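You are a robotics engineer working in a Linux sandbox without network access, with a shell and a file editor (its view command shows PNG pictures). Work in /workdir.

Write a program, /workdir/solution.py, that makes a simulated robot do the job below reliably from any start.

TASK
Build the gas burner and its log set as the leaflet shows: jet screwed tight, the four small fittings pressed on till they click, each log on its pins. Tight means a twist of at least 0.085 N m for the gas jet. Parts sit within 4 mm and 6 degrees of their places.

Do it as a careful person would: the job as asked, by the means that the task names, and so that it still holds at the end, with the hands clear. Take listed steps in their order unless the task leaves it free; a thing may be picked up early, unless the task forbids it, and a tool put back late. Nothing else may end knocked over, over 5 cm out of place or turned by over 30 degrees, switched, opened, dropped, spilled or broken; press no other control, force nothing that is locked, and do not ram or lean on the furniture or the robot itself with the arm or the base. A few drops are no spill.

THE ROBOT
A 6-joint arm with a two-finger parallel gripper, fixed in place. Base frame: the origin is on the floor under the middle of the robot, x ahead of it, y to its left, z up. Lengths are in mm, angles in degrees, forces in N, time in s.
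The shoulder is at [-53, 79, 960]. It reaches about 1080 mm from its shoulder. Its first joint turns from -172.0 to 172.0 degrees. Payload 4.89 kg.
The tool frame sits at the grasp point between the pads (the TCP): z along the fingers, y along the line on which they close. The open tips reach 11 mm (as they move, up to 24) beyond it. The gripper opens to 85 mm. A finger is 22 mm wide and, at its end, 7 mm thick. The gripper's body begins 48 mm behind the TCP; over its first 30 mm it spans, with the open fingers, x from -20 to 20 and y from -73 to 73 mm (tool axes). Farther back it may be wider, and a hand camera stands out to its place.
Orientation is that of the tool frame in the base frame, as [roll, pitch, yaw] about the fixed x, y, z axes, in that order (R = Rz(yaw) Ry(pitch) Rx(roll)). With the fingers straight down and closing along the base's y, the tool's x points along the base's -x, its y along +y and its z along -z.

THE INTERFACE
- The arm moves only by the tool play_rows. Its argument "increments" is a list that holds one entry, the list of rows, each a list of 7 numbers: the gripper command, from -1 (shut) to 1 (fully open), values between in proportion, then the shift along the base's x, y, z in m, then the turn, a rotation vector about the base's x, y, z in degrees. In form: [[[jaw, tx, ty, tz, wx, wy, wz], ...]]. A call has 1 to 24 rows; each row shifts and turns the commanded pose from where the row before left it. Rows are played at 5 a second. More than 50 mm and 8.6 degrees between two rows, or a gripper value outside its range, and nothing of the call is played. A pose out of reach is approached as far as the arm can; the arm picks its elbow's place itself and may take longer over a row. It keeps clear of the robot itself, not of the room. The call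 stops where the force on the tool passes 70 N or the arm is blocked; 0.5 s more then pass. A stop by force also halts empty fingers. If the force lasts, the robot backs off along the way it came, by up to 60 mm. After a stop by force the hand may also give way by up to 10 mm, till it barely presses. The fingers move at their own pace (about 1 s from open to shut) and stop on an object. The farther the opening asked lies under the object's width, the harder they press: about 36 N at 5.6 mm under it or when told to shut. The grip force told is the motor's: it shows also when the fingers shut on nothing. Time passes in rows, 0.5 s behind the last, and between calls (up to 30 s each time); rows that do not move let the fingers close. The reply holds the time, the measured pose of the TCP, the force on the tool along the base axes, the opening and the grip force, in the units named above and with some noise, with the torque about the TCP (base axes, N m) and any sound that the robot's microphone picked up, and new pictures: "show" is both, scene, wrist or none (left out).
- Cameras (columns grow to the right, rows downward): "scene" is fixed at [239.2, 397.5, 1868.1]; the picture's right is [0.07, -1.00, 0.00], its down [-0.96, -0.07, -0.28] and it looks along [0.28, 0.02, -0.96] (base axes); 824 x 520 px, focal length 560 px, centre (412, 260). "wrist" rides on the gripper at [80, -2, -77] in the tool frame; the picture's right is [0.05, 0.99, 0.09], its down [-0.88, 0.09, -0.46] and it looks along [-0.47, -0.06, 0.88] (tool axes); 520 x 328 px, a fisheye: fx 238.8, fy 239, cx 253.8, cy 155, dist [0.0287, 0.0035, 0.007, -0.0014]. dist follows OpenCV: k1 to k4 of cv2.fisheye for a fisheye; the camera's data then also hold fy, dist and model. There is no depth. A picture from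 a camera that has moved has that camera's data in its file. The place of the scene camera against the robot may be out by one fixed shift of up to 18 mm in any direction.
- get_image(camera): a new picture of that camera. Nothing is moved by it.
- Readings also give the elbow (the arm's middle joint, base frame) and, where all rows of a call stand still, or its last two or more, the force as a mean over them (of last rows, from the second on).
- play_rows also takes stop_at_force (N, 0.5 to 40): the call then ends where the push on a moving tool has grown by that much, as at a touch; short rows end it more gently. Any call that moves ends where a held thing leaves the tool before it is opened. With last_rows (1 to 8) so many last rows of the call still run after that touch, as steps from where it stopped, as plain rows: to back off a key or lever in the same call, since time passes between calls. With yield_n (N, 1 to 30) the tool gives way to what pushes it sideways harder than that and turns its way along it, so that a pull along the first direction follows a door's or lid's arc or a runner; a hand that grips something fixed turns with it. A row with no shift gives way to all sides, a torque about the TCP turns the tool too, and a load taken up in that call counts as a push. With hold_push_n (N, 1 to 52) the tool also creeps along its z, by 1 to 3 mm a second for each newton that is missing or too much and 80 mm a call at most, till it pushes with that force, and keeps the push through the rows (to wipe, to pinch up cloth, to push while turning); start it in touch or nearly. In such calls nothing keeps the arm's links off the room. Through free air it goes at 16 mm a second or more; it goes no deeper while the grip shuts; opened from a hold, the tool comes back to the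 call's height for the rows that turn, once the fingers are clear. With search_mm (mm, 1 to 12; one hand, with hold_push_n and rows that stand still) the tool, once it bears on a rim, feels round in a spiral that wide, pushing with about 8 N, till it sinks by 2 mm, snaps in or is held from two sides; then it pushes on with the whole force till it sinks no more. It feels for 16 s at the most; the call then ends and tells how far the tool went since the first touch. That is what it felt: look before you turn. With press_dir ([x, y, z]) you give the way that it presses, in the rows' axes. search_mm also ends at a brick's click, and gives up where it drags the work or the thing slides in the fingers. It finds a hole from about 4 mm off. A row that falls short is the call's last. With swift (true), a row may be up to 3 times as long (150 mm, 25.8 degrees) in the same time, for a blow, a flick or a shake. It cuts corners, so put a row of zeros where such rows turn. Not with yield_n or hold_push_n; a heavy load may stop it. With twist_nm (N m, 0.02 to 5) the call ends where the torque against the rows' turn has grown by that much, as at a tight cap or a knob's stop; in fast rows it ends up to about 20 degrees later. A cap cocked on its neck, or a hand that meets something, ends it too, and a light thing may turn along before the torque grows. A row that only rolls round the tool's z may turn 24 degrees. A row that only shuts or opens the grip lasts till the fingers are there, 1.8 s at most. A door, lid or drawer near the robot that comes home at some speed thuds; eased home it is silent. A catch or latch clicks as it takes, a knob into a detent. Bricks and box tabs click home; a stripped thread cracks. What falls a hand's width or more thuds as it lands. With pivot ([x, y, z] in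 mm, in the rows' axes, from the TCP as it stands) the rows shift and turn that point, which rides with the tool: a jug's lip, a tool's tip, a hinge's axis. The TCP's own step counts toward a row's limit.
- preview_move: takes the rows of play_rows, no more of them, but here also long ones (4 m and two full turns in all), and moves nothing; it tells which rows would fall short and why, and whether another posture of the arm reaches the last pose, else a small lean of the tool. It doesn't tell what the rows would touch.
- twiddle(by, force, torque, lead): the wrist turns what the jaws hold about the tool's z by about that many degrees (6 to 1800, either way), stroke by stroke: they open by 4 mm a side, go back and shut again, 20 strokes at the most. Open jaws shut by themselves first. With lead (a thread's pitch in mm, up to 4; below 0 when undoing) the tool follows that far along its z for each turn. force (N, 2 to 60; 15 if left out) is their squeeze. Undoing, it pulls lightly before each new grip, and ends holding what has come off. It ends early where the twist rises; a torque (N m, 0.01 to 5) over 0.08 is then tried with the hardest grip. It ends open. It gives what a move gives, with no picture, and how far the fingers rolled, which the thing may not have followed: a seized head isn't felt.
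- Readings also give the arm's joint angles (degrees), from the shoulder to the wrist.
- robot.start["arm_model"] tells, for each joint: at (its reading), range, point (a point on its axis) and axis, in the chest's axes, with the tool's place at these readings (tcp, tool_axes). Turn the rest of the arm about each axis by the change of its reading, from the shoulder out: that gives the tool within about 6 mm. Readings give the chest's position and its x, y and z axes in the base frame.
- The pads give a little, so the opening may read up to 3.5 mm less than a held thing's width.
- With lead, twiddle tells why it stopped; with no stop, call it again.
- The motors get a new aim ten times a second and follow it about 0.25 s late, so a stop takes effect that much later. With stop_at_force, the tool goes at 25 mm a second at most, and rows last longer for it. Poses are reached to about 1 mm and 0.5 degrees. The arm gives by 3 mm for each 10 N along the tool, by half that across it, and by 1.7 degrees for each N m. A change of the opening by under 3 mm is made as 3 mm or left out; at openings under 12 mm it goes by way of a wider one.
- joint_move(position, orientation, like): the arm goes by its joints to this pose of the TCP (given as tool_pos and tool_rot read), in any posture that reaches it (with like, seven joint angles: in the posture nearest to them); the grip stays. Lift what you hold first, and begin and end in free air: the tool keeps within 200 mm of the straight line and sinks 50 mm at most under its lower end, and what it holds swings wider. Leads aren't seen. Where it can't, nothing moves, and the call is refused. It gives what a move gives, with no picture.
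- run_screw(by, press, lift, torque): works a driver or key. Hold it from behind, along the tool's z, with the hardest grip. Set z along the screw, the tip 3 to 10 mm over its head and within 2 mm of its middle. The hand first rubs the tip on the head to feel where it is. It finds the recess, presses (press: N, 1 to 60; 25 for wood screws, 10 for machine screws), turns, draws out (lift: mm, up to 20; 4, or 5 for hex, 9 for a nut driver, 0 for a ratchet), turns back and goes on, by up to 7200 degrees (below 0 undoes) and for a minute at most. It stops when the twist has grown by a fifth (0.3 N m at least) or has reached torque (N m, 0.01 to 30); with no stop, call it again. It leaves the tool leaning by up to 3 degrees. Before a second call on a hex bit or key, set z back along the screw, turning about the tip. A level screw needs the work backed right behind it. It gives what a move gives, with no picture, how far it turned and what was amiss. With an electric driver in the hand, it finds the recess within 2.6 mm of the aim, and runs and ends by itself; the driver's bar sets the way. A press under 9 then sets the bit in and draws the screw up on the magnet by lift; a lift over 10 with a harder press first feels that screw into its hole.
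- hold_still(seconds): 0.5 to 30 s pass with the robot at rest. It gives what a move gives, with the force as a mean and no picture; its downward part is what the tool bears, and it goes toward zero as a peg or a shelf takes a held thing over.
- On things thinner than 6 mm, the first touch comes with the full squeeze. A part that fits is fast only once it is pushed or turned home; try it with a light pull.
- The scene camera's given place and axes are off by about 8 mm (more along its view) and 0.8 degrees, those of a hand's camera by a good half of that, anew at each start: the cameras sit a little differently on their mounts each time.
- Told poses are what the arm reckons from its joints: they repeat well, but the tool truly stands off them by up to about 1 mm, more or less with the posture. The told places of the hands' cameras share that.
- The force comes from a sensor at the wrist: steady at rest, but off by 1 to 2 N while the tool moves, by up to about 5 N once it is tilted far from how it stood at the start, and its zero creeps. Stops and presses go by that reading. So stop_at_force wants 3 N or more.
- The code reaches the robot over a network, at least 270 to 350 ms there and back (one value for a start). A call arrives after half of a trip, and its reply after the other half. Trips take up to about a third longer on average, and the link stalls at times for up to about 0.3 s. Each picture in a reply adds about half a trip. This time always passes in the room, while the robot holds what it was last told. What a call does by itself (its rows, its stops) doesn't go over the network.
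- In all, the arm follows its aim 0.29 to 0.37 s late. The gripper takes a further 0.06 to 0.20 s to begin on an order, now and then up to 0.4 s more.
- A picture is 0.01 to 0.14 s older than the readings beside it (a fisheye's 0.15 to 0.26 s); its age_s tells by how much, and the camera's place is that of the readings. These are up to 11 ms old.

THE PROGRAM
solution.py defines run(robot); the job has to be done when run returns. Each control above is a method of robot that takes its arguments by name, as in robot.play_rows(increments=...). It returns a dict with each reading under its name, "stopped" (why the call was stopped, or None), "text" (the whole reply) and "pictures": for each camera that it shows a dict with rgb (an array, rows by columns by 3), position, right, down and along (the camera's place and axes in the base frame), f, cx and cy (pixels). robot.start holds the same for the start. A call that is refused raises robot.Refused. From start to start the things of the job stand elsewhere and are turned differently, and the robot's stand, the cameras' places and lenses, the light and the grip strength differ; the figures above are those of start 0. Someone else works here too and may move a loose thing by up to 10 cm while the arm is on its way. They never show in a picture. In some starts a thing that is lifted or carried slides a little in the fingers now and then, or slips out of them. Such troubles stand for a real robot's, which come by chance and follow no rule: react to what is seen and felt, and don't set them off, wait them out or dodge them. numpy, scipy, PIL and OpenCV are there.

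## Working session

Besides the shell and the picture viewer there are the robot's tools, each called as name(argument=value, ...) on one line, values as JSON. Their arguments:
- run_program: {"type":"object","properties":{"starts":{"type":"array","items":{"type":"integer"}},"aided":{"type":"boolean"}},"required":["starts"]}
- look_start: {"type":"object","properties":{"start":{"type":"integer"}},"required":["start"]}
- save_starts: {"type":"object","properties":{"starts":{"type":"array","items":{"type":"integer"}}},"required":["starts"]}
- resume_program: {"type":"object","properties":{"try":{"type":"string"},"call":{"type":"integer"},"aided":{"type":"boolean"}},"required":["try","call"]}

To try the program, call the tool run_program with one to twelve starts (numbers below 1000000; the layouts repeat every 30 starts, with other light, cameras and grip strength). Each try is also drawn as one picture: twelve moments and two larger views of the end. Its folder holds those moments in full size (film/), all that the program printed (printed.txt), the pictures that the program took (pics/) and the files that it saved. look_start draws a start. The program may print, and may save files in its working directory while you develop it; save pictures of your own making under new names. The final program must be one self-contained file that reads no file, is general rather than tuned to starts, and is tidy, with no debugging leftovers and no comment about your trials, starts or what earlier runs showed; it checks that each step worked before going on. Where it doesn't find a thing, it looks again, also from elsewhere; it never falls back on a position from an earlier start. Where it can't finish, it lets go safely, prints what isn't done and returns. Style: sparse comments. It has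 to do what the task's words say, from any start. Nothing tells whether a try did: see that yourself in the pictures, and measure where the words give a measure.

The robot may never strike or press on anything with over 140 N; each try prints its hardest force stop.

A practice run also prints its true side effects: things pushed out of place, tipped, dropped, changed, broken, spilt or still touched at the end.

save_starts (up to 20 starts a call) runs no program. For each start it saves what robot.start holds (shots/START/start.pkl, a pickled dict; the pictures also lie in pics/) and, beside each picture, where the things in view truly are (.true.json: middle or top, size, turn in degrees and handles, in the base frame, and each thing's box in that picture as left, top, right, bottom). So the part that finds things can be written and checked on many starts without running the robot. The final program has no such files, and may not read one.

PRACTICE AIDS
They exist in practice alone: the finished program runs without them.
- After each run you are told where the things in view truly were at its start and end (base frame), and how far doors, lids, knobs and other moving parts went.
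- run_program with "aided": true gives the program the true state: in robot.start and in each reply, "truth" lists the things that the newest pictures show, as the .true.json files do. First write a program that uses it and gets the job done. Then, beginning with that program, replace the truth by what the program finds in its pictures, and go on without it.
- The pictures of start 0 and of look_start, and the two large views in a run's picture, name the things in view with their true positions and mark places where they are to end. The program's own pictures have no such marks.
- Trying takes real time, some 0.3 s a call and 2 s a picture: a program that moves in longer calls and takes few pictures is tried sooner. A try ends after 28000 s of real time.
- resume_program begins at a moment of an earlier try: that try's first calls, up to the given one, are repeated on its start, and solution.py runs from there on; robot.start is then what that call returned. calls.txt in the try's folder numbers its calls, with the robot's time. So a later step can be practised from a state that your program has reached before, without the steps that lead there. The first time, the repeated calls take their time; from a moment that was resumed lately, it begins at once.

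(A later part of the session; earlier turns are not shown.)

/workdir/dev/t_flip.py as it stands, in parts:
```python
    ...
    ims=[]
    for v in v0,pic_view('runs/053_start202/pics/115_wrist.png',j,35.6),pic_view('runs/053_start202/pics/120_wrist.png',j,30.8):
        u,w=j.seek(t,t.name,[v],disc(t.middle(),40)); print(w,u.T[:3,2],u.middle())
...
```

View /workdir/runs/086_start543/film.png

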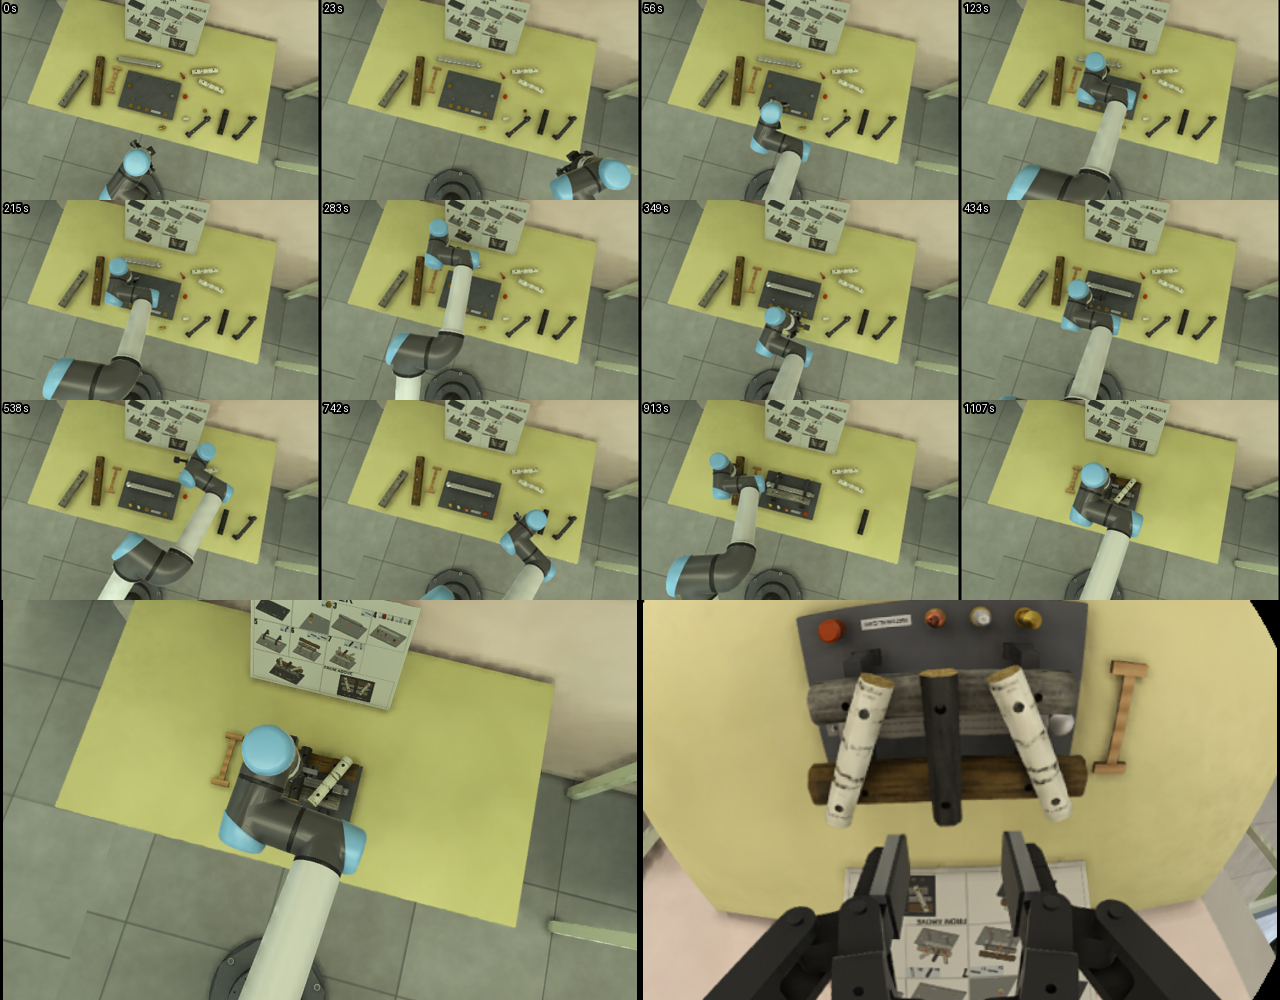

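run_program(starts=[546,547,548,549,550,551,552,553,554,555,556,557])

```text
start 546: the program ran to its end; ended at 1474 s after 604 calls; force stops 0; side effects: none; picture: runs/087_start546/film.png
truly, at the start (base frame, mm): burner bar middle [338.0, 650.0, 748.0], turned 48.0 degrees; grate bar middle [895.0, 381.0, 772.0], turned 71.0 degrees; grate bar middle [724.0, 294.0, 772.0], turned -118.0 degrees; oak log middle [334.0, 790.0, 757.0], turned 59.0 degrees; ash log middle [181.0, 862.0, 757.0], turned -104.0 degrees; birch log middle [923.0, 232.0, 745.0], turned 168.0 degrees; charred log middle [709.0, 199.0, 745.0], turned -13.0 degrees; birch log middle [743.0, 503.0, 745.0], turned -127.0 degrees; gas jet middle [594.0, 671.0, 742.0], turned -38.0 degrees; pilot hood middle [609.0, 315.0, 742.0], turned 151.0 degrees; spark electrode middle [579.0, 269.0, 741.0], turned 74.0 degrees; flame sensor middle [491.0, 290.0, 740.0], turned -85.0 degrees; igniter button middle [818.0, 160.0, 743.0], turned 97.0 degrees
truly, at the end (base frame, mm): burner bar middle [519.0, 547.0, 778.0], turned -38.0 degrees; grate bar middle [583.0, 496.0, 788.0], turned 141.0 degrees; grate bar middle [458.0, 596.0, 788.0], turned -38.0 degrees; oak log middle [548.0, 581.0, 829.0], turned 142.0 degrees; ash log middle [492.0, 511.0, 829.0], turned -39.0 degrees; birch log middle [582.0, 496.0, 851.0], turned -154.0 degrees; charred log middle [521.0, 546.0, 851.0], turned 52.0 degrees; birch log middle [459.0, 596.0, 851.0], turned -103.0 degrees; pilot hood middle [389.0, 518.0, 771.0], turned -44.0 degrees; spark electrode middle [424.0, 489.0, 773.0], turned -39.0 degrees; flame sensor middle [459.0, 461.0, 775.0], turned -68.0 degrees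; igniter button middle [542.0, 396.0, 763.0], turned 135.0 degrees; burner pan middle [510.0, 532.0, 758.0], turned -39.0 degrees; wooden rest middle [346.0, 670.0, 737.0], turned -41.0 degrees; leaflet middle [750.0, 797.0, 865.0], turned -41.0 degrees
gas jet: tightened with 0.28 N m
pilot hood: the part slipped out of the fingers
charred log: the part slipped out of the fingers
The burner and its log set are built.

start 547: the program ran to its end; ended at 1078 s after 466 calls; force stops 0; side effects: none; picture: runs/087_start547/film.png
truly, at the start (base frame, mm): burner bar middle [143.0, 701.0, 758.0], turned 56.0 degrees; grate bar middle [50.0, 926.0, 782.0], turned 159.0 degrees; grate bar middle [547.0, 395.0, 782.0], turned -25.0 degrees; oak log middle [58.0, 765.0, 768.0], turned 63.0 degrees; ash log middle [371.0, 397.0, 768.0], turned -39.0 degrees; birch log middle [810.0, 532.0, 755.0], turned 122.0 degrees; charred log middle [619.0, 299.0, 755.0], turned 32.0 degrees; birch log middle [695.0, 433.0, 755.0], turned 48.0 degrees; gas jet middle [497.0, 758.0, 753.0], turned -125.0 degrees; pilot hood middle [605.0, 514.0, 752.0], turned -140.0 degrees; spark electrode middle [722.0, 273.0, 752.0], turned -31.0 degrees; flame sensor middle [609.0, 367.0, 750.0], turned -85.0 degrees; igniter button middle [585.0, 633.0, 754.0], turned 140.0 degrees; burner pan middle [388.0, 612.0, 768.0], turned -43.0 degrees
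truly, at the end (base frame, mm): burner bar middle [398.0, 627.0, 788.0], turned -43.0 degrees; grate bar middle [458.0, 571.0, 798.0], turned -43.0 degrees; grate bar middle [341.0, 680.0, 798.0], turned -43.0 degrees; oak log middle [431.0, 658.0, 840.0], turned -43.0 degrees; ash log middle [368.0, 592.0, 840.0], turned 137.0 degrees; birch log middle [458.0, 572.0, 861.0], turned 22.0 degrees; charred log middle [399.0, 626.0, 861.0], turned -133.0 degrees; birch log middle [342.0, 679.0, 861.0], turned 72.0 degrees; pilot hood middle [267.0, 607.0, 781.0], turned -177.0 degrees; spark electrode middle [299.0, 576.0, 783.0], turned -47.0 degrees; flame sensor middle [332.0, 546.0, 785.0], turned -60.0 degrees; igniter button middle [409.0, 474.0, 774.0], turned 97.0 degrees; burner pan middle [388.0, 612.0, 768.0], turned -43.0 degrees; wooden rest middle [135.0, 681.0, 747.0], turned -42.0 degrees; leaflet middle [651.0, 838.0, 876.0], turned -35.0 degrees
gas jet: tightened with 0.32 N m
The burner and its log set are built.

start 548: the program ran to its end; ended at 1270 s after 543 calls; force stops 0; side effects: none; picture: runs/087_start548/film.png
truly, at the start (base frame, mm): burner bar middle [147.0, 673.0, 754.0], turned 67.0 degrees; grate bar middle [527.0, 389.0, 777.0], turned -44.0 degrees; grate bar middle [638.0, 176.0, 777.0], turned 67.0 degrees; oak log middle [165.0, 870.0, 763.0], turned 49.0 degrees; ash log middle [27.0, 947.0, 763.0], turned -123.0 degrees; birch log middle [683.0, 288.0, 750.0], turned -69.0 degrees; charred log middle [642.0, 462.0, 750.0], turned -40.0 degrees; birch log middle [738.0, 539.0, 750.0], turned -179.0 degrees; gas jet middle [476.0, 470.0, 748.0], turned -128.0 degrees; pilot hood middle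 [383.0, 368.0, 747.0], turned 169.0 degrees; spark electrode middle [527.0, 628.0, 747.0], turned -169.0 degrees; flame sensor middle [549.0, 309.0, 746.0], turned 150.0 degrees; igniter button middle [419.0, 778.0, 749.0], turned -123.0 degrees; wooden rest middle [151.0, 703.0, 742.0], turned -39.0 degrees
truly, at the end (base frame, mm): burner bar middle [350.0, 609.0, 784.0], turned -38.0 degrees; grate bar middle [289.0, 657.0, 793.0], turned 143.0 degrees; grate bar middle [416.0, 559.0, 793.0], turned 142.0 degrees; oak log middle [379.0, 643.0, 835.0], turned -37.0 degrees; ash log middle [324.0, 572.0, 835.0], turned -38.0 degrees; birch log middle [414.0, 559.0, 856.0], turned -153.0 degrees; charred log middle [352.0, 607.0, 856.0], turned -128.0 degrees; birch log middle [290.0, 657.0, 856.0], turned -103.0 degrees; pilot hood middle [222.0, 577.0, 777.0], turned -171.0 degrees; spark electrode middle [257.0, 550.0, 779.0], turned -38.0 degrees; flame sensor middle [293.0, 522.0, 781.0], turned -82.0 degrees; igniter button middle [376.0, 458.0, 769.0], turned -161.0 degrees; burner pan middle [342.0, 594.0, 763.0], turned -38.0 degrees; wooden rest middle [151.0, 703.0, 742.0], turned -39.0 degrees; leaflet middle [529.0, 889.0, 871.0], turned -36.0 degrees
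gas jet: tightened with 0.22 N m
The burner and its log set are built.

start 549: the program ran to its end; ended at 1174 s after 503 calls; force stops 0; side effects: none; picture: runs/087_start549/film.png
truly, at the start (base frame, mm): burner bar middle [634.0, -267.0, 763.0], turned 128.0 degrees; grate bar middle [250.0, -287.0, 787.0], turned 138.0 degrees; grate bar middle [192.0, -524.0, 787.0], turned -76.0 degrees; oak log middle [879.0, -64.0, 773.0], turned -66.0 degrees; ash log middle [676.0, -134.0, 773.0], turned -22.0 degrees; birch log middle [63.0, -568.0, 760.0], turned -35.0 degrees; charred log middle [444.0, -772.0, 760.0], turned 126.0 degrees; birch log middle [244.0, -737.0, 760.0], turned -30.0 degrees; gas jet middle [232.0, -406.0, 758.0], turned -159.0 degrees; pilot hood middle [168.0, -481.0, 757.0], turned -151.0 degrees; spark electrode middle [290.0, -619.0, 757.0], turned -32.0 degrees; flame sensor middle [119.0, -647.0, 755.0], turned 147.0 degrees; igniter button middle [396.0, -584.0, 759.0], turned -145.0 degrees; wooden rest middle [617.0, -228.0, 752.0], turned -132.0 degrees; burner pan middle [445.0, -361.0, 773.0], turned -139.0 degrees
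truly, at the end (base frame, mm): burner bar middle [459.0, -374.0, 793.0], turned -139.0 degrees; grate bar middle [517.0, -323.0, 803.0], turned 41.0 degrees; grate bar middle [396.0, -426.0, 803.0], turned 41.0 degrees; oak log middle [487.0, -408.0, 845.0], turned 41.0 degrees; ash log middle [427.0, -340.0, 845.0], turned 41.0 degrees; birch log middle [398.0, -426.0, 866.0], turned 106.0 degrees; charred log middle [457.0, -375.0, 866.0], turned 131.0 degrees; birch log middle [517.0, -323.0, 866.0], turned 156.0 degrees; pilot hood middle [453.0, -240.0, 786.0], turned 72.0 degrees; spark electrode middle [419.0, -270.0, 788.0], turned -140.0 degrees; flame sensor middle [385.0, -299.0, 790.0], turned -125.0 degrees; igniter button middle [305.0, -367.0, 779.0], turned 151.0 degrees; burner pan middle [445.0, -361.0, 773.0], turned -139.0 degrees; wooden rest middle [617.0, -228.0, 752.0], turned -132.0 degrees; leaflet middle [735.0, -578.0, 881.0], turned -142.0 degrees
gas jet: tightened with 0.21 N m
The burner and its log set are built.

start 550: the program ran to its end; ended at 1172 s after 515 calls; force stops 0; side effects: none; picture: runs/087_start550/film.png
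truly, at the start (base frame, mm): burner bar middle [370.0, 830.0, 757.0], turned 59.0 degrees; grate bar middle [623.0, 268.0, 780.0], turned 55.0 degrees; grate bar middle [632.0, 412.0, 780.0], turned -27.0 degrees; oak log middle [276.0, 836.0, 766.0], turned -114.0 degrees; ash log middle [142.0, 882.0, 766.0], turned -155.0 degrees; birch log middle [801.0, 264.0, 753.0], turned -115.0 degrees; charred log middle [746.0, 512.0, 753.0], turned 121.0 degrees; birch log middle [903.0, 524.0, 753.0], turned -53.0 degrees; gas jet middle [730.0, 700.0, 751.0], turned -30.0 degrees; pilot hood middle [628.0, 693.0, 750.0], turned -23.0 degrees; spark electrode middle [504.0, 371.0, 750.0], turned -83.0 degrees; flame sensor middle [350.0, 502.0, 749.0], turned -158.0 degrees; igniter button middle [454.0, 405.0, 752.0], turned -121.0 degrees
truly, at the end (base frame, mm): burner bar middle [507.0, 631.0, 787.0], turned -53.0 degrees; grate bar middle [557.0, 565.0, 796.0], turned 127.0 degrees; grate bar middle [461.0, 693.0, 796.0], turned -53.0 degrees; oak log middle [544.0, 657.0, 838.0], turned 127.0 degrees; ash log middle [472.0, 602.0, 838.0], turned 127.0 degrees; birch log middle [556.0, 565.0, 859.0], turned 12.0 degrees; charred log middle [509.0, 629.0, 859.0], turned -143.0 degrees; birch log middle [462.0, 693.0, 859.0], turned -118.0 degrees; pilot hood middle [374.0, 635.0, 780.0], turned -54.0 degrees; spark electrode middle [401.0, 599.0, 782.0], turned -53.0 degrees; flame sensor middle [428.0, 563.0, 784.0], turned -70.0 degrees; igniter button middle [491.0, 479.0, 772.0], turned 65.0 degrees; burner pan middle [494.0, 619.0, 766.0], turned -53.0 degrees; wooden rest middle [358.0, 819.0, 745.0], turned -24.0 degrees; leaflet middle [756.0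, 847.0, 874.0], turned -35.0 degrees
gas jet: tightened with 0.28 N m
The burner and its log set are built.

start 551: the program ran to its end; ended at 1198 s after 528 calls; force stops 0; side effects: none; picture: runs/087_start551/film.png
truly, at the start (base frame, mm): burner bar middle [565.0, 397.0, 746.0], turned 29.0 degrees; grate bar middle [700.0, -92.0, 770.0], turned -60.0 degrees; grate bar middle [672.0, -183.0, 770.0], turned -53.0 degrees; oak log middle [598.0, 635.0, 756.0], turned -149.0 degrees; ash log middle [562.0, 505.0, 756.0], turned 28.0 degrees; birch log middle [998.0, -44.0, 743.0], turned -104.0 degrees; charred log middle [679.0, -309.0, 743.0], turned -44.0 degrees; birch log middle [849.0, -181.0, 743.0], turned -50.0 degrees; gas jet middle [795.0, 16.0, 741.0], turned 29.0 degrees; pilot hood middle [968.0, 118.0, 740.0], turned 106.0 degrees; spark electrode middle [678.0, -14.0, 740.0], turned 82.0 degrees; flame sensor middle [848.0, 106.0, 738.0], turned -37.0 degrees; igniter button middle [829.0, -8.0, 742.0], turned 117.0 degrees; burner pan middle [648.0, 193.0, 756.0], turned -127.0 degrees
truly, at the end (base frame, mm): burner bar middle [664.0, 185.0, 776.0], turned -127.0 degrees; grate bar middle [710.0, 246.0, 786.0], turned -127.0 degrees; grate bar middle [614.0, 119.0, 786.0], turned 53.0 degrees; oak log middle [699.0, 155.0, 828.0], turned -127.0 degrees; ash log middle [626.0, 209.0, 828.0], turned 53.0 degrees; birch log middle [711.0, 245.0, 849.0], turned -12.0 degrees; charred log middle [663.0, 182.0, 849.0], turned -37.0 degrees; birch log middle [615.0, 119.0, 849.0], turned 118.0 degrees; pilot hood middle [631.0, 313.0, 769.0], turned 105.0 degrees; spark electrode middle [603.0, 277.0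, 771.0], turned 143.0 degrees; flame sensor middle [576.0, 241.0, 773.0], turned 142.0 degrees; igniter button middle [513.0, 157.0, 762.0], turned -131.0 degrees; burner pan middle [648.0, 193.0, 756.0], turned -127.0 degrees; wooden rest middle [597.0, 413.0, 735.0], turned -60.0 degrees; leaflet middle [939.0, 392.0, 864.0], turned -72.0 degrees
gas jet: tightened with 0.39 N m
The burner and its log set are built.

start 552: the program ran to its end; ended at 1207 s after 513 calls; force stops 0; side effects: none; picture: runs/087_start552/film.png
truly, at the start (base frame, mm): burner bar middle [431.0, 758.0, 753.0], turned 42.0 degrees; grate bar middle [892.0, 477.0, 777.0], turned -163.0 degrees; grate bar middle [685.0, 311.0, 777.0], turned 6.0 degrees; oak log middle [291.0, 705.0, 762.0], turned 55.0 degrees; ash log middle [274.0, 954.0, 762.0], turned -92.0 degrees; birch log middle [736.0, 395.0, 750.0], turned -53.0 degrees; charred log middle [823.0, 416.0, 750.0], turned -44.0 degrees; birch log middle [740.0, 211.0, 750.0], turned 37.0 degrees; gas jet middle [952.0, 338.0, 747.0], turned 59.0 degrees; pilot hood middle [656.0, 660.0, 747.0], turned 20.0 degrees; spark electrode middle [880.0, 272.0, 746.0], turned 29.0 degrees; flame sensor middle [869.0, 156.0, 745.0], turned 66.0 degrees; igniter button middle [548.0, 271.0, 748.0], turned -102.0 degrees; burner pan middle [515.0, 520.0, 763.0], turned -42.0 degrees
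truly, at the end (base frame, mm): burner bar middle [524.0, 535.0, 783.0], turned -42.0 degrees; grate bar middle [587.0, 480.0, 793.0], turned 138.0 degrees; grate bar middle [467.0, 587.0, 793.0], turned 139.0 degrees; oak log middle [556.0, 567.0, 834.0], turned -42.0 degrees; ash log middle [496.0, 500.0, 834.0], turned 138.0 degrees; birch log middle [467.0, 586.0, 856.0], turned -106.0 degrees; charred log middle [527.0, 533.0, 856.0], turned 48.0 degrees; birch log middle [586.0, 480.0, 856.0], turned -156.0 degrees; pilot hood middle [394.0, 512.0, 776.0], turned 153.0 degrees; spark electrode middle [427.0, 482.0, 778.0], turned -89.0 degrees; flame sensor middle [461.0, 452.0, 780.0], turned -56.0 degrees; igniter button middle [540.0, 382.0, 768.0], turned 158.0 degrees; burner pan middle [515.0, 520.0, 763.0], turned -42.0 degrees; wooden rest middle [442.0, 745.0, 742.0], turned -41.0 degrees; leaflet middle [770.0, 798.0, 870.0], turned -42.0 degrees
gas jet: tightened with 0.22 N m
The burner and its log set are built.

start 553: the program ran to its end; ended at 1086 s after 494 calls; force stops 0; side effects: none; picture: runs/087_start553/film.png
truly, at the start (base frame, mm): burner bar middle [414.0, 654.0, 746.0], turned 40.0 degrees; grate bar middle [826.0, 402.0, 770.0], turned 59.0 degrees; grate bar middle [685.0, 131.0, 770.0], turned -63.0 degrees; oak log middle [347.0, 740.0, 756.0], turned 41.0 degrees; ash log middle [259.0, 877.0, 756.0], turned -28.0 degrees; birch log middle [801.0, 221.0, 743.0], turned 148.0 degrees; charred log middle [721.0, 50.0, 743.0], turned -8.0 degrees; birch log middle [856.0, 261.0, 743.0], turned -50.0 degrees; gas jet middle [584.0, 152.0, 741.0], turned -81.0 degrees; pilot hood middle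 [703.0, 351.0, 740.0], turned 34.0 degrees; spark electrode middle [820.0, 72.0, 740.0], turned -14.0 degrees; flame sensor middle [446.0, 273.0, 738.0], turned -65.0 degrees; igniter button middle [615.0, 285.0, 742.0], turned 59.0 degrees; burner pan middle [521.0, 468.0, 756.0], turned -51.0 degrees
truly, at the end (base frame, mm): burner bar middle [533.0, 481.0, 776.0], turned -51.0 degrees; grate bar middle [483.0, 541.0, 786.0], turned -51.0 degrees; grate bar middle [584.0, 417.0, 786.0], turned -51.0 degrees; oak log middle [568.0, 508.0, 828.0], turned -51.0 degrees; ash log middle [499.0, 450.0, 828.0], turned -51.0 degrees; birch log middle [484.0, 540.0, 849.0], turned 64.0 degrees; charred log middle [534.0, 480.0, 849.0], turned 39.0 degrees; birch log middle [584.0, 418.0, 849.0], turned 14.0 degrees; pilot hood middle [400.0, 480.0, 769.0], turned 146.0 degrees; spark electrode middle [428.0, 445.0, 771.0], turned -95.0 degrees; flame sensor middle [457.0, 410.0, 773.0], turned -81.0 degrees; igniter button middle [523.0, 328.0, 762.0], turned -172.0 degrees; burner pan middle [521.0, 468.0, 756.0], turned -51.0 degrees; wooden rest middle [430.0, 685.0, 735.0], turned -42.0 degrees; leaflet middle [697.0, 739.0, 864.0], turned -49.0 degrees
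gas jet: tightened with 0.23 N m
The burner and its log set are built.

start 554: the program ran to its end; ended at 1165 s after 492 calls; force stops 0; side effects: none; picture: runs/087_start554/film.png
truly, at the start (base frame, mm): burner bar middle [365.0, 673.0, 752.0], turned 44.0 degrees; grate bar middle [849.0, 483.0, 778.0], turned 22.0 degrees; grate bar middle [586.0, 253.0, 778.0], turned 11.0 degrees; oak log middle [162.0, 841.0, 764.0], turned 35.0 degrees; ash log middle [222.0, 719.0, 764.0], turned 57.0 degrees; birch log middle [700.0, 218.0, 751.0], turned 35.0 degrees; charred log middle [828.0, 187.0, 751.0], turned -150.0 degrees; birch log middle [787.0, 364.0, 751.0], turned -50.0 degrees; gas jet middle [594.0, 678.0, 749.0], turned -93.0 degrees; pilot hood middle [719.0, 447.0, 748.0], turned 105.0 degrees; spark electrode middle [655.0, 348.0, 748.0], turned 101.0 degrees; flame sensor middle [378.0, 438.0, 746.0], turned -77.0 degrees; igniter button middle [701.0, 519.0, 750.0], turned -31.0 degrees
truly, at the end (base frame, mm): burner bar middle [498.0, 547.0, 784.0], turned -47.0 degrees; grate bar middle [554.0, 486.0, 794.0], turned 133.0 degrees; grate bar middle [445.0, 603.0, 794.0], turned 133.0 degrees; oak log middle [532.0, 576.0, 836.0], turned 133.0 degrees; ash log middle [467.0, 514.0, 836.0], turned 133.0 degrees; birch log middle [554.0, 487.0, 857.0], turned 18.0 degrees; charred log middle [500.0, 545.0, 857.0], turned 43.0 degrees; birch log middle [446.0, 603.0, 857.0], turned -111.0 degrees; pilot hood middle [365.0, 536.0, 777.0], turned 164.0 degrees; spark electrode middle [396.0, 503.0, 779.0], turned -46.0 degrees; flame sensor middle [427.0, 470.0, 781.0], turned -71.0 degrees; igniter button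 middle [499.0, 394.0, 770.0], turned -93.0 degrees; burner pan middle [486.0, 533.0, 764.0], turned -47.0 degrees; wooden rest middle [340.0, 729.0, 743.0], turned -20.0 degrees; leaflet middle [729.0, 787.0, 872.0], turned -51.0 degrees
gas jet: tightened with 0.25 N m
The burner and its log set are built.

start 555: the program ran to its end; ended at 1120 s after 476 calls; force stops 0; side effects: none; picture: runs/087_start555/film.png
truly, at the start (base frame, mm): burner bar middle [813.0, 68.0, 764.0], turned -24.0 degrees; grate bar middle [484.0, -315.0, 788.0], turned -113.0 degrees; grate bar middle [438.0, -393.0, 788.0], turned -123.0 degrees; oak log middle [942.0, 85.0, 773.0], turned -19.0 degrees; ash log middle [1004.0, 298.0, 773.0], turned -2.0 degrees; birch log middle [358.0, -540.0, 761.0], turned -114.0 degrees; charred log middle [638.0, -587.0, 761.0], turned 89.0 degrees; birch log middle [572.0, -419.0, 761.0], turned -129.0 degrees; gas jet middle [709.0, -366.0, 758.0], turned -4.0 degrees; pilot hood middle [627.0, -438.0, 758.0], turned -174.0 degrees; spark electrode middle [848.0, -221.0, 757.0], turned 97.0 degrees; flame sensor middle [750.0, -426.0, 756.0], turned -4.0 degrees; igniter button middle [513.0, -131.0, 759.0], turned 40.0 degrees; burner pan middle [713.0, -137.0, 774.0], turned -106.0 degrees; wooden rest middle [816.0, 56.0, 753.0], turned -116.0 degrees
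truly, at the end (base frame, mm): burner bar middle [730.0, -139.0, 794.0], turned -105.0 degrees; grate bar middle [751.0, -65.0, 804.0], turned -106.0 degrees; grate bar middle [708.0, -219.0, 804.0], turned -105.0 degrees; oak log middle [773.0, -155.0, 845.0], turned 74.0 degrees; ash log middle [687.0, -130.0, 845.0], turned -106.0 degrees; birch log middle [708.0, -219.0, 867.0], turned 140.0 degrees; charred log middle [729.0, -143.0, 867.0], turned -16.0 degrees; birch log middle [750.0, -67.0, 867.0], turned -171.0 degrees; pilot hood middle [652.0, -32.0, 787.0], turned 87.0 degrees; spark electrode middle [640.0, -75.0, 789.0], turned -101.0 degrees; flame sensor middle [628.0, -119.0, 791.0], turned -166.0 degrees; igniter button middle [600.0, -220.0, 779.0], turned 161.0 degrees; burner pan middle [713.0, -137.0, 774.0], turned -106.0 degrees; wooden rest middle [816.0, 56.0, 753.0], turned -116.0 degrees; leaflet middle [1063.0, -250.0, 882.0], turned -123.0 degrees
gas jet: tightened with 0.26 N m
The burner and its log set are built.

start 556: the program ran to its end; ended at 1184 s after 489 calls; force stops 0; side effects: none; picture: runs/087_start556/film.png
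truly, at the start (base frame, mm): burner bar middle [393.0, 725.0, 759.0], turned 38.0 degrees; grate bar middle [701.0, 342.0, 783.0], turned 117.0 degrees; grate bar middle [715.0, 283.0, 783.0], turned -58.0 degrees; oak log middle [397.0, 853.0, 768.0], turned 33.0 degrees; ash log middle [168.0, 814.0, 768.0], turned -157.0 degrees; birch log middle [848.0, 224.0, 756.0], turned -38.0 degrees; charred log middle [891.0, 531.0, 756.0], turned -15.0 degrees; birch log middle [869.0, 383.0, 756.0], turned -48.0 degrees; gas jet middle [596.0, 290.0, 753.0], turned 171.0 degrees; pilot hood middle [404.0, 404.0, 752.0], turned -40.0 degrees; spark electrode middle [769.0, 485.0, 752.0], turned 19.0 degrees; flame sensor middle [524.0, 295.0, 751.0], turned 131.0 degrees; igniter button middle [717.0, 200.0, 754.0], turned 39.0 degrees; wooden rest middle [386.0, 744.0, 748.0], turned -57.0 degrees; burner pan middle [535.0, 530.0, 769.0], turned -59.0 degrees
truly, at the end (base frame, mm): burner bar middle [549.0, 541.0, 789.0], turned -59.0 degrees; grate bar middle [509.0, 607.0, 799.0], turned -59.0 degrees; grate bar middle [592.0, 470.0, 799.0], turned -59.0 degrees; oak log middle [589.0, 562.0, 840.0], turned -59.0 degrees; ash log middle [512.0, 516.0, 840.0], turned 121.0 degrees; birch log middle [591.0, 470.0, 862.0], turned -174.0 degrees; charred log middle [551.0, 539.0, 862.0], turned -149.0 degrees; birch log middle [510.0, 606.0, 862.0], turned -124.0 degrees; pilot hood middle [417.0, 558.0, 782.0], turned 150.0 degrees; spark electrode middle [440.0, 519.0, 784.0], turned -75.0 degrees; flame sensor middle [463.0, 481.0, 786.0], turned -61.0 degrees; igniter button middle [518.0, 391.0, 774.0], turned 99.0 degrees; burner pan middle [535.0,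 529.0, 769.0], turned -59.0 degrees; wooden rest middle [386.0, 744.0, 748.0], turned -57.0 degrees; leaflet middle [763.0, 851.0, 876.0], turned -48.0 degrees
gas jet: tightened with 0.39 N m
grate bar: the part slipped out of the fingers
The burner and its log set are built.

start 557: the program ran to its end; ended at 1168 s after 492 calls; force stops 0; side effects: none; picture: runs/087_start557/film.png
truly, at the start (base frame, mm): burner bar middle [301.0, 605.0, 749.0], turned 69.0 degrees; grate bar middle [637.0, 267.0, 773.0], turned -34.0 degrees; grate bar middle [736.0, 278.0, 773.0], turned 138.0 degrees; oak log middle [170.0, 732.0, 758.0], turned -146.0 degrees; ash log middle [210.0, 580.0, 758.0], turned -118.0 degrees; birch log middle [858.0, 520.0, 746.0], turned -19.0 degrees; charred log middle [787.0, 91.0, 746.0], turned 134.0 degrees; birch log middle [864.0, 254.0, 746.0], turned 119.0 degrees; gas jet middle [742.0, 525.0, 743.0], turned 74.0 degrees; pilot hood middle [570.0, 284.0, 743.0], turned -50.0 degrees; spark electrode middle [599.0, 614.0, 742.0], turned 52.0 degrees; flame sensor middle [686.0, 414.0, 741.0], turned 9.0 degrees; igniter button middle [521.0, 279.0, 744.0], turned -105.0 degrees; burner pan middle [483.0, 487.0, 759.0], turned -36.0 degrees
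truly, at the end (base frame, mm): burner bar middle [491.0, 503.0, 779.0], turned -36.0 degrees; grate bar middle [430.0, 549.0, 789.0], turned 143.0 degrees; grate bar middle [559.0, 454.0, 789.0], turned 144.0 degrees; oak log middle [522.0, 538.0, 830.0], turned -36.0 degrees; ash log middle [467.0, 466.0, 830.0], turned -36.0 degrees; birch log middle [431.0, 549.0, 852.0], turned -101.0 degrees; charred log middle [495.0, 502.0, 852.0], turned 54.0 degrees; birch log middle [558.0, 455.0, 852.0], turned -152.0 degrees; pilot hood middle [364.0, 468.0, 772.0], turned 160.0 degrees; spark electrode middle [400.0, 442.0, 774.0], turned -97.0 degrees; flame sensor middle [436.0, 415.0, 776.0], turned -97.0 degrees; igniter button middle [520.0, 352.0, 765.0], turned 123.0 degrees; burner pan middle [483.0, 487.0, 759.0], turned -36.0 degrees; wooden rest middle [302.0, 591.0, 738.0], turned -37.0 degrees; leaflet middle [595.0, 823.0, 867.0], turned -46.0 degrees
gas jet: tightened with 0.31 N m
The burner and its log set are built.
```

run_program(starts=[558,559,560,561,562,563])

```text
start 558: the program ran to its end; ended at 1102 s after 491 calls; force stops 0; side effects: none; picture: runs/088_start558/film.png
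truly, at the start (base frame, mm): burner bar middle [252.0, 752.0, 749.0], turned 64.0 degrees; grate bar middle [559.0, 347.0, 773.0], turned -42.0 degrees; grate bar middle [21.0, 855.0, 773.0], turned -28.0 degrees; oak log middle [175.0, 797.0, 759.0], turned 57.0 degrees; ash log middle [784.0, 365.0, 759.0], turned 127.0 degrees; birch log middle [695.0, 267.0, 746.0], turned 123.0 degrees; charred log middle [838.0, 602.0, 746.0], turned 119.0 degrees; birch log middle [713.0, 654.0, 746.0], turned 39.0 degrees; gas jet middle [586.0, 499.0, 744.0], turned 100.0 degrees; pilot hood middle [316.0, 457.0, 743.0], turned 118.0 degrees; spark electrode middle [375.0, 416.0, 743.0], turned -116.0 degrees; flame sensor middle [515.0, 708.0, 741.0], turned 129.0 degrees; igniter button middle [490.0, 382.0, 745.0], turned 133.0 degrees; burner pan middle [404.0, 602.0, 759.0], turned -36.0 degrees
truly, at the end (base frame, mm): burner bar middle [413.0, 618.0, 779.0], turned -36.0 degrees; grate bar middle [349.0, 663.0, 789.0], turned -35.0 degrees; grate bar middle [479.0, 570.0, 789.0], turned 145.0 degrees; oak log middle [441.0, 653.0, 831.0], turned -36.0 degrees; ash log middle [388.0, 581.0, 831.0], turned -35.0 degrees; birch log middle [478.0, 571.0, 852.0], turned 29.0 degrees; charred log middle [415.0, 617.0, 852.0], turned -126.0 degrees; birch log middle [350.0, 662.0, 852.0], turned 79.0 degrees; pilot hood middle [285.0, 582.0, 772.0], turned 163.0 degrees; spark electrode middle [321.0, 555.0, 774.0], turned -34.0 degrees; flame sensor middle [358.0, 529.0, 776.0], turned -20.0 degrees; igniter button middle [443.0, 468.0, 765.0], turned -24.0 degrees; burner pan middle [404.0, 602.0, 759.0], turned -36.0 degrees; wooden rest middle [255.0, 767.0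, 738.0], turned -35.0 degrees; leaflet middle [529.0, 900.0, 867.0], turned -30.0 degrees
gas jet: tightened with 0.28 N m
flame sensor: the part slipped out of the fingers
The burner and its log set are built.

start 559: the program ran to its end; ended at 1218 s after 523 calls; force stops 0; side effects: none; picture: runs/088_start559/film.png
truly, at the start (base frame, mm): burner bar middle [337.0, 788.0, 761.0], turned 53.0 degrees; grate bar middle [662.0, 330.0, 784.0], turned -32.0 degrees; grate bar middle [807.0, 340.0, 784.0], turned -136.0 degrees; oak log middle [147.0, 861.0, 770.0], turned 60.0 degrees; ash log middle [247.0, 812.0, 770.0], turned -114.0 degrees; birch log middle [719.0, 229.0, 757.0], turned 70.0 degrees; charred log middle [751.0, 583.0, 757.0], turned 21.0 degrees; birch log middle [829.0, 397.0, 757.0], turned -46.0 degrees; gas jet middle [570.0, 275.0, 755.0], turned -17.0 degrees; pilot hood middle [536.0, 367.0, 754.0], turned 24.0 degrees; spark electrode middle [604.0, 355.0, 754.0], turned 126.0 degrees; flame sensor middle [472.0, 401.0, 752.0], turned -61.0 degrees; igniter button middle [788.0, 223.0, 756.0], turned 44.0 degrees
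truly, at the end (base frame, mm): burner bar middle [494.0, 631.0, 790.0], turned -45.0 degrees; grate bar middle [440.0, 685.0, 800.0], turned 135.0 degrees; grate bar middle [553.0, 572.0, 800.0], turned -45.0 degrees; oak log middle [528.0, 660.0, 842.0], turned 135.0 degrees; ash log middle [465.0, 596.0, 842.0], turned -45.0 degrees; birch log middle [552.0, 572.0, 863.0], turned -160.0 degrees; charred log middle [497.0, 629.0, 863.0], turned -135.0 degrees; birch log middle [441.0, 684.0, 863.0], turned -110.0 degrees; pilot hood middle [362.0, 614.0, 783.0], turned 149.0 degrees; spark electrode middle [394.0, 583.0, 785.0], turned -37.0 degrees; flame sensor middle [426.0, 551.0, 787.0], turned -78.0 degrees; igniter button middle [501.0, 477.0, 776.0], turned 89.0 degrees; burner pan middle [484.0, 616.0, 770.0], turned -45.0 degrees; wooden rest middle [368.0, 805.0, 749.0], turned -40.0 degrees; leaflet middle [708.0, 881.0, 878.0], turned -47.0 degrees
gas jet: tightened with 0.33 N m
The burner and its log set are built.

start 560: the program ran to its end; ended at 1494 s after 631 calls; force stops 0; side effects: none; picture: runs/088_start560/film.png
truly, at the start (base frame, mm): burner bar middle [351.0, 685.0, 761.0], turned 48.0 degrees; grate bar middle [646.0, 249.0, 784.0], turned 54.0 degrees; grate bar middle [293.0, 875.0, 784.0], turned -16.0 degrees; oak log middle [306.0, 732.0, 770.0], turned 44.0 degrees; ash log middle [763.0, 376.0, 770.0], turned 49.0 degrees; birch log middle [787.0, 152.0, 757.0], turned -7.0 degrees; charred log middle [968.0, 304.0, 757.0], turned -160.0 degrees; birch log middle [720.0, 592.0, 757.0], turned 132.0 degrees; gas jet middle [888.0, 408.0, 755.0], turned -10.0 degrees; pilot hood middle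 [387.0, 460.0, 754.0], turned -98.0 degrees; spark electrode middle [830.0, 279.0, 754.0], turned -45.0 degrees; flame sensor middle [993.0, 482.0, 753.0], turned 115.0 degrees; igniter button middle [661.0, 338.0, 756.0], turned 137.0 degrees; burner pan middle [522.0, 545.0, 770.0], turned -45.0 degrees
truly, at the end (base frame, mm): burner bar middle [532.0, 559.0, 791.0], turned -46.0 degrees; grate bar middle [478.0, 614.0, 800.0], turned 135.0 degrees; grate bar middle [590.0, 501.0, 800.0], turned -45.0 degrees; oak log middle [566.0, 588.0, 842.0], turned -45.0 degrees; ash log middle [502.0, 526.0, 842.0], turned 135.0 degrees; birch log middle [478.0, 613.0, 863.0], turned 70.0 degrees; charred log middle [968.0, 304.0, 757.0], turned -160.0 degrees; birch log middle [720.0, 592.0, 757.0], turned 132.0 degrees; pilot hood middle [400.0, 545.0, 784.0], turned 147.0 degrees; spark electrode middle [432.0, 513.0, 786.0], turned -43.0 degrees; flame sensor middle [463.0, 481.0, 788.0], turned 150.0 degrees; igniter button middle [537.0, 406.0, 776.0], turned -133.0 degrees
gas jet: tightened with 0.22 N m
birch log: the birch log is not to be seen
birch log: no free place to look from
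birch log: no free place to look from
birch log: no free place to look from
birch log: no free place to look from
birch log: no free place to look from
Stopped: the birch log could not be mounted. Not done: birch log, charred log

start 561: the program ran to its end; ended at 1259 s after 559 calls; force stops 0; side effects: none; picture: runs/088_start561/film.png
truly, at the start (base frame, mm): burner bar middle [418.0, 620.0, 745.0], turned 41.0 degrees; grate bar middle [684.0, 111.0, 770.0], turned 108.0 degrees; grate bar middle [772.0, 12.0, 770.0], turned 100.0 degrees; oak log middle [354.0, 703.0, 756.0], turned 23.0 degrees; ash log middle [322.0, 893.0, 756.0], turned -13.0 degrees; birch log middle [862.0, 346.0, 743.0], turned -123.0 degrees; charred log middle [774.0, 288.0, 743.0], turned 106.0 degrees; birch log middle [724.0, 618.0, 743.0], turned 168.0 degrees; gas jet middle [827.0, 148.0, 741.0], turned 23.0 degrees; pilot hood middle [981.0, 256.0, 740.0], turned 8.0 degrees; spark electrode middle [879.0, 228.0, 740.0], turned 137.0 degrees; flame sensor middle [866.0, 425.0, 738.0], turned 27.0 degrees; igniter button middle [721.0, 531.0, 742.0], turned 50.0 degrees; burner pan middle [560.0, 458.0, 756.0], turned -59.0 degrees
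truly, at the end (base frame, mm): burner bar middle [574.0, 468.0, 776.0], turned -59.0 degrees; grate bar middle [534.0, 535.0, 786.0], turned 121.0 degrees; grate bar middle [617.0, 398.0, 786.0], turned 121.0 degrees; oak log middle [614.0, 490.0, 828.0], turned -59.0 degrees; ash log middle [536.0, 444.0, 828.0], turned -59.0 degrees; birch log middle [616.0, 399.0, 849.0], turned 6.0 degrees; charred log middle [575.0, 467.0, 849.0], turned -149.0 degrees; birch log middle [534.0, 534.0, 849.0], turned 56.0 degrees; pilot hood middle [442.0, 486.0, 769.0], turned 153.0 degrees; spark electrode middle [465.0, 447.0, 771.0], turned -59.0 degrees; flame sensor middle [489.0, 409.0, 773.0], turned -104.0 degrees; igniter button middle [543.0, 319.0, 762.0], turned -55.0 degrees; burner pan middle [560.0, 457.0, 756.0], turned -59.0 degrees; wooden rest middle [411.0, 643.0, 735.0], turned -70.0 degrees
gas jet: tightened with 0.23 N m
The burner and its log set are built.

start 562: the program ran to its end; ended at 1067 s after 467 calls; force stops 0; side effects: none; picture: runs/088_start562/film.png
truly, at the start (base frame, mm): burner bar middle [417.0, 608.0, 756.0], turned 35.0 degrees; grate bar middle [577.0, 205.0, 780.0], turned -32.0 degrees; grate bar middle [647.0, 124.0, 780.0], turned -48.0 degrees; oak log middle [316.0, 808.0, 765.0], turned 50.0 degrees; ash log middle [436.0, 737.0, 765.0], turned 23.0 degrees; birch log middle [825.0, 230.0, 753.0], turned 131.0 degrees; charred log middle [734.0, 1.0, 753.0], turned -152.0 degrees; birch log middle [933.0, 278.0, 753.0], turned 2.0 degrees; gas jet middle [764.0, 401.0, 750.0], turned -33.0 degrees; pilot hood middle [687.0, 295.0, 749.0], turned 10.0 degrees; spark electrode middle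 [371.0, 408.0, 749.0], turned -49.0 degrees; flame sensor middle [665.0, 557.0, 748.0], turned 12.0 degrees; igniter button middle [753.0, 512.0, 751.0], turned -105.0 degrees; burner pan middle [556.0, 451.0, 766.0], turned -57.0 degrees
truly, at the end (base frame, mm): burner bar middle [568.0, 463.0, 786.0], turned -57.0 degrees; grate bar middle [527.0, 527.0, 796.0], turned -57.0 degrees; grate bar middle [614.0, 393.0, 796.0], turned 123.0 degrees; oak log middle [608.0, 484.0, 837.0], turned 123.0 degrees; ash log middle [532.0, 436.0, 837.0], turned 123.0 degrees; birch log middle [527.0, 526.0, 859.0], turned 58.0 degrees; charred log middle [571.0, 461.0, 859.0], turned 33.0 degrees; birch log middle [614.0, 394.0, 859.0], turned 8.0 degrees; pilot hood middle [437.0, 475.0, 779.0], turned 151.0 degrees; spark electrode middle [462.0, 437.0, 781.0], turned -78.0 degrees; flame sensor middle [486.0, 399.0, 783.0], turned -78.0 degrees; igniter button middle [544.0, 311.0, 771.0], turned 5.0 degrees; burner pan middle [556.0, 451.0, 766.0], turned -57.0 degrees; wooden rest middle [406.0, 608.0, 745.0], turned -51.0 degrees; leaflet middle [874.0, 565.0, 873.0], turned -59.0 degrees
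gas jet: tightened with 0.28 N m
The burner and its log set are built.

start 563: the program ran to its end; ended at 1115 s after 476 calls; force stops 0; side effects: none; picture: runs/088_start563/film.png
truly, at the start (base frame, mm): burner bar middle [247.0, 611.0, 764.0], turned 42.0 degrees; grate bar middle [77.0, 763.0, 788.0], turned -150.0 degrees; grate bar middle [741.0, 566.0, 788.0], turned 51.0 degrees; oak log middle [220.0, 686.0, 773.0], turned 40.0 degrees; ash log middle [721.0, 278.0, 773.0], turned 130.0 degrees; birch log middle [851.0, 121.0, 761.0], turned -122.0 degrees; charred log middle [755.0, 395.0, 761.0], turned 139.0 degrees; birch log middle [876.0, 313.0, 761.0], turned 23.0 degrees; gas jet middle [552.0, 272.0, 758.0], turned 64.0 degrees; pilot hood middle [680.0, 223.0, 758.0], turned 70.0 degrees; spark electrode middle [637.0, 576.0, 757.0], turned 82.0 degrees; flame sensor middle [819.0, 432.0, 756.0], turned 112.0 degrees; igniter button middle [575.0, 679.0, 759.0], turned 13.0 degrees; burner pan middle [475.0, 505.0, 774.0], turned -53.0 degrees; wooden rest middle [295.0, 646.0, 753.0], turned -38.0 degrees
truly, at the end (base frame, mm): burner bar middle [487.0, 518.0, 794.0], turned -53.0 degrees; grate bar middle [538.0, 452.0, 804.0], turned 127.0 degrees; grate bar middle [440.0, 579.0, 804.0], turned 127.0 degrees; oak log middle [524.0, 543.0, 845.0], turned 128.0 degrees; ash log middle [453.0, 489.0, 845.0], turned 127.0 degrees; birch log middle [537.0, 453.0, 867.0], turned 13.0 degrees; charred log middle [489.0, 516.0, 867.0], turned -143.0 degrees; birch log middle [441.0, 579.0, 867.0], turned 63.0 degrees; pilot hood middle [355.0, 521.0, 787.0], turned 163.0 degrees; spark electrode middle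 [382.0, 485.0, 789.0], turned -84.0 degrees; flame sensor middle [409.0, 449.0, 791.0], turned -98.0 degrees; igniter button middle [473.0, 366.0, 779.0], turned -161.0 degrees; burner pan middle [475.0, 505.0, 774.0], turned -53.0 degrees; wooden rest middle [295.0, 646.0, 753.0], turned -38.0 degrees; leaflet middle [683.0, 798.0, 881.0], turned -36.0 degrees
gas jet: tightened with 0.29 N m
The burner and its log set are built.
```

```bash
cd /workdir; md5sum solution.py dev/final_086.py; grep -v "tightened\|are built" runs/08[678]_start5*/printed.txt; grep -h tightened runs/08[678]_start5*/printed.txt | awk '{print $5}' | sort -n | sed -n '1p;$p'; grep -l "are built" runs/08[678]_start5*/printed.txt | wc -l
```

```text
0e2741317464f780f0584622c0f1c18e  solution.py
0e2741317464f780f0584622c0f1c18e  dev/final_086.py
runs/086_start540/printed.txt:grate bar: the part slipped out of the fingers
runs/086_start540/printed.txt:grate bar: the part slipped out of the fingers
runs/086_start540/printed.txt:grate bar: the part slipped out of the fingers
runs/086_start541/printed.txt:flame sensor: the part slipped out of the fingers
runs/086_start542/printed.txt:ash log: the part slipped out of the fingers
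runs/086_start544/printed.txt:birch log: the part does not sit in the fingers as it should
runs/086_start545/printed.txt:burner bar: the part slipped out of the fingers
runs/086_start545/printed.txt:ash log: the part slipped out of the fingers
runs/087_start546/printed.txt:pilot hood: the part slipped out of the fingers
runs/087_start546/printed.txt:charred log: the part slipped out of the fingers
runs/087_start556/printed.txt:grate bar: the part slipped out of the fingers
runs/088_start558/printed.txt:flame sensor: the part slipped out of the fingers
runs/088_start560/printed.txt:birch log: the birch log is not to be seen
runs/088_start560/printed.txt:birch log: no free place to look from
runs/088_start560/printed.txt:birch log: no free place to look from
runs/088_start560/printed.txt:birch log: no free place to look from
runs/088_start560/printed.txt:birch log: no free place to look from
runs/088_start560/printed.txt:birch log: no free place to look from
runs/088_start560/printed.txt:Stopped: the birch log could not be mounted. Not done: birch log, charred log
0.21
0.39
29
```

```bash
cd /workdir; ls runs/088_start560/pics | tail -150 | grep png | tr '\n' ' ' | sed 's/_wrist.png//g'; echo; grep -n get_image runs/088_start560/calls.txt | tail -62 | awk '{printf "%s@%s ", $1, $2}' | sed 's/[0-9]*://g'; echo; cat dev/mont.py | head -20; cat dev/t_pic.py | head -40
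```

```text
479 487 489 492 498 504 513 515 517 519 522 525 528 530 532 534 536 538 540 542 544 546 548 550 552 554 556 559 561 563 565 567 569 572 578 580 588 590 592 594 597 600 602 604 606 608 610 612 614 616 619 621 623 625 627 629 631 633 635 637 639 641 646 649 653 655 658 661 663 665 667 669 672 674 676 
481@1118.0 483@1121.8 485@1125.5 487@1129.3 489@1133.1 491@1139.0 493@1142.8 495@1146.6 497@1150.4 499@1154.1 501@1157.9 503@1161.7 505@1168.9 507@1172.8 509@1176.6 511@1180.4 513@1184.2 515@1188.1 517@1191.9 519@1198.8 522@1206.0 528@1219.9 530@1222.4 537@1235.5 539@1241.3 541@1244.4 543@1249.6 546@1258.0 549@1267.5 551@1271.3 553@1275.1 555@1278.9 557@1282.7 559@1286.5 561@1290.3 563@1296.3 565@1300.1 567@1303.9 569@1307.6 571@1311.5 573@1315.2 575@1319.0 577@1326.1 579@1330.0 581@1333.7 583@1337.5 585@1341.3 587@1345.1 589@1348.9 594@1363.2 597@1370.6 600@1378.8 602@1390.1 605@1401.4 608@1410.6 610@1435.7 612@1439.5 614@1443.3 616@1447.1 618@1451.0 620@1454.8 622@1458.6 
import pickle,cv2,numpy as np,json,os
for g in range(5):
    ims=[]
    for i in range(g*6,g*6+6):
        s=pickle.load(open(f'shots/{i}/start.pkl','rb'))
        im=s['pictures']['scene']['rgb'][:,:,::-1].copy()
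        im=cv2.resize(im,(824,520))
        cv2.putText(im,str(i),(10,30),0,1,(0,0,255),2)
        ims.append(im)
    cv2.imwrite(f'dev/m{g}.png',np.vstack([np.hstack(ims[k:k+2]) for k in (0,2,4)]))
for i in range(30):
    s=pickle.load(open(f'shots/{i}/start.pkl','rb'))
    p=s['pictures']['scene'];w=s['pictures']['wrist']
    f=f'shots/{i}/pics/000_scene.true.json'
    pan=[t for t in json.load(open(f))['things'] if t['name']=='burner pan'] if os.path.exists(f) else None
    print(i,s['tool_pos'],s['tool_rot'],p['position'],p['along'],p['f'],p['rgb'].shape,w['rgb'].shape,w['f'],pan and (pan[0]['centre'],pan[0]['yaw']), s['arm_model']['point'][0], s['chest position'])
from kv import *
quiet()
ims=[]
for a in sys.argv[1:]:
    d,c=a.split('@'); fs=sorted(glob.glob('runs/'+d.replace('/','_start')+'/k*_spot*'))
    f=[f for f in fs if int(f.split('/k')[1][:4])>=int(c)][0]
    j,v,st=kview(f); t=j.things[int(f.split('spot')[1][:-4])]
    tr=min(st['truth'][t.name],key=lambda x:norm(t.middle()-x['centre']))
    print(f,t.name,apply(inverse(j.pan.T),tr['centre']).round(),tr['yaw'],tr['tilt'])
    ims.append(v.rgb[:,:,::-1].copy())
sheet(ims,3)
```

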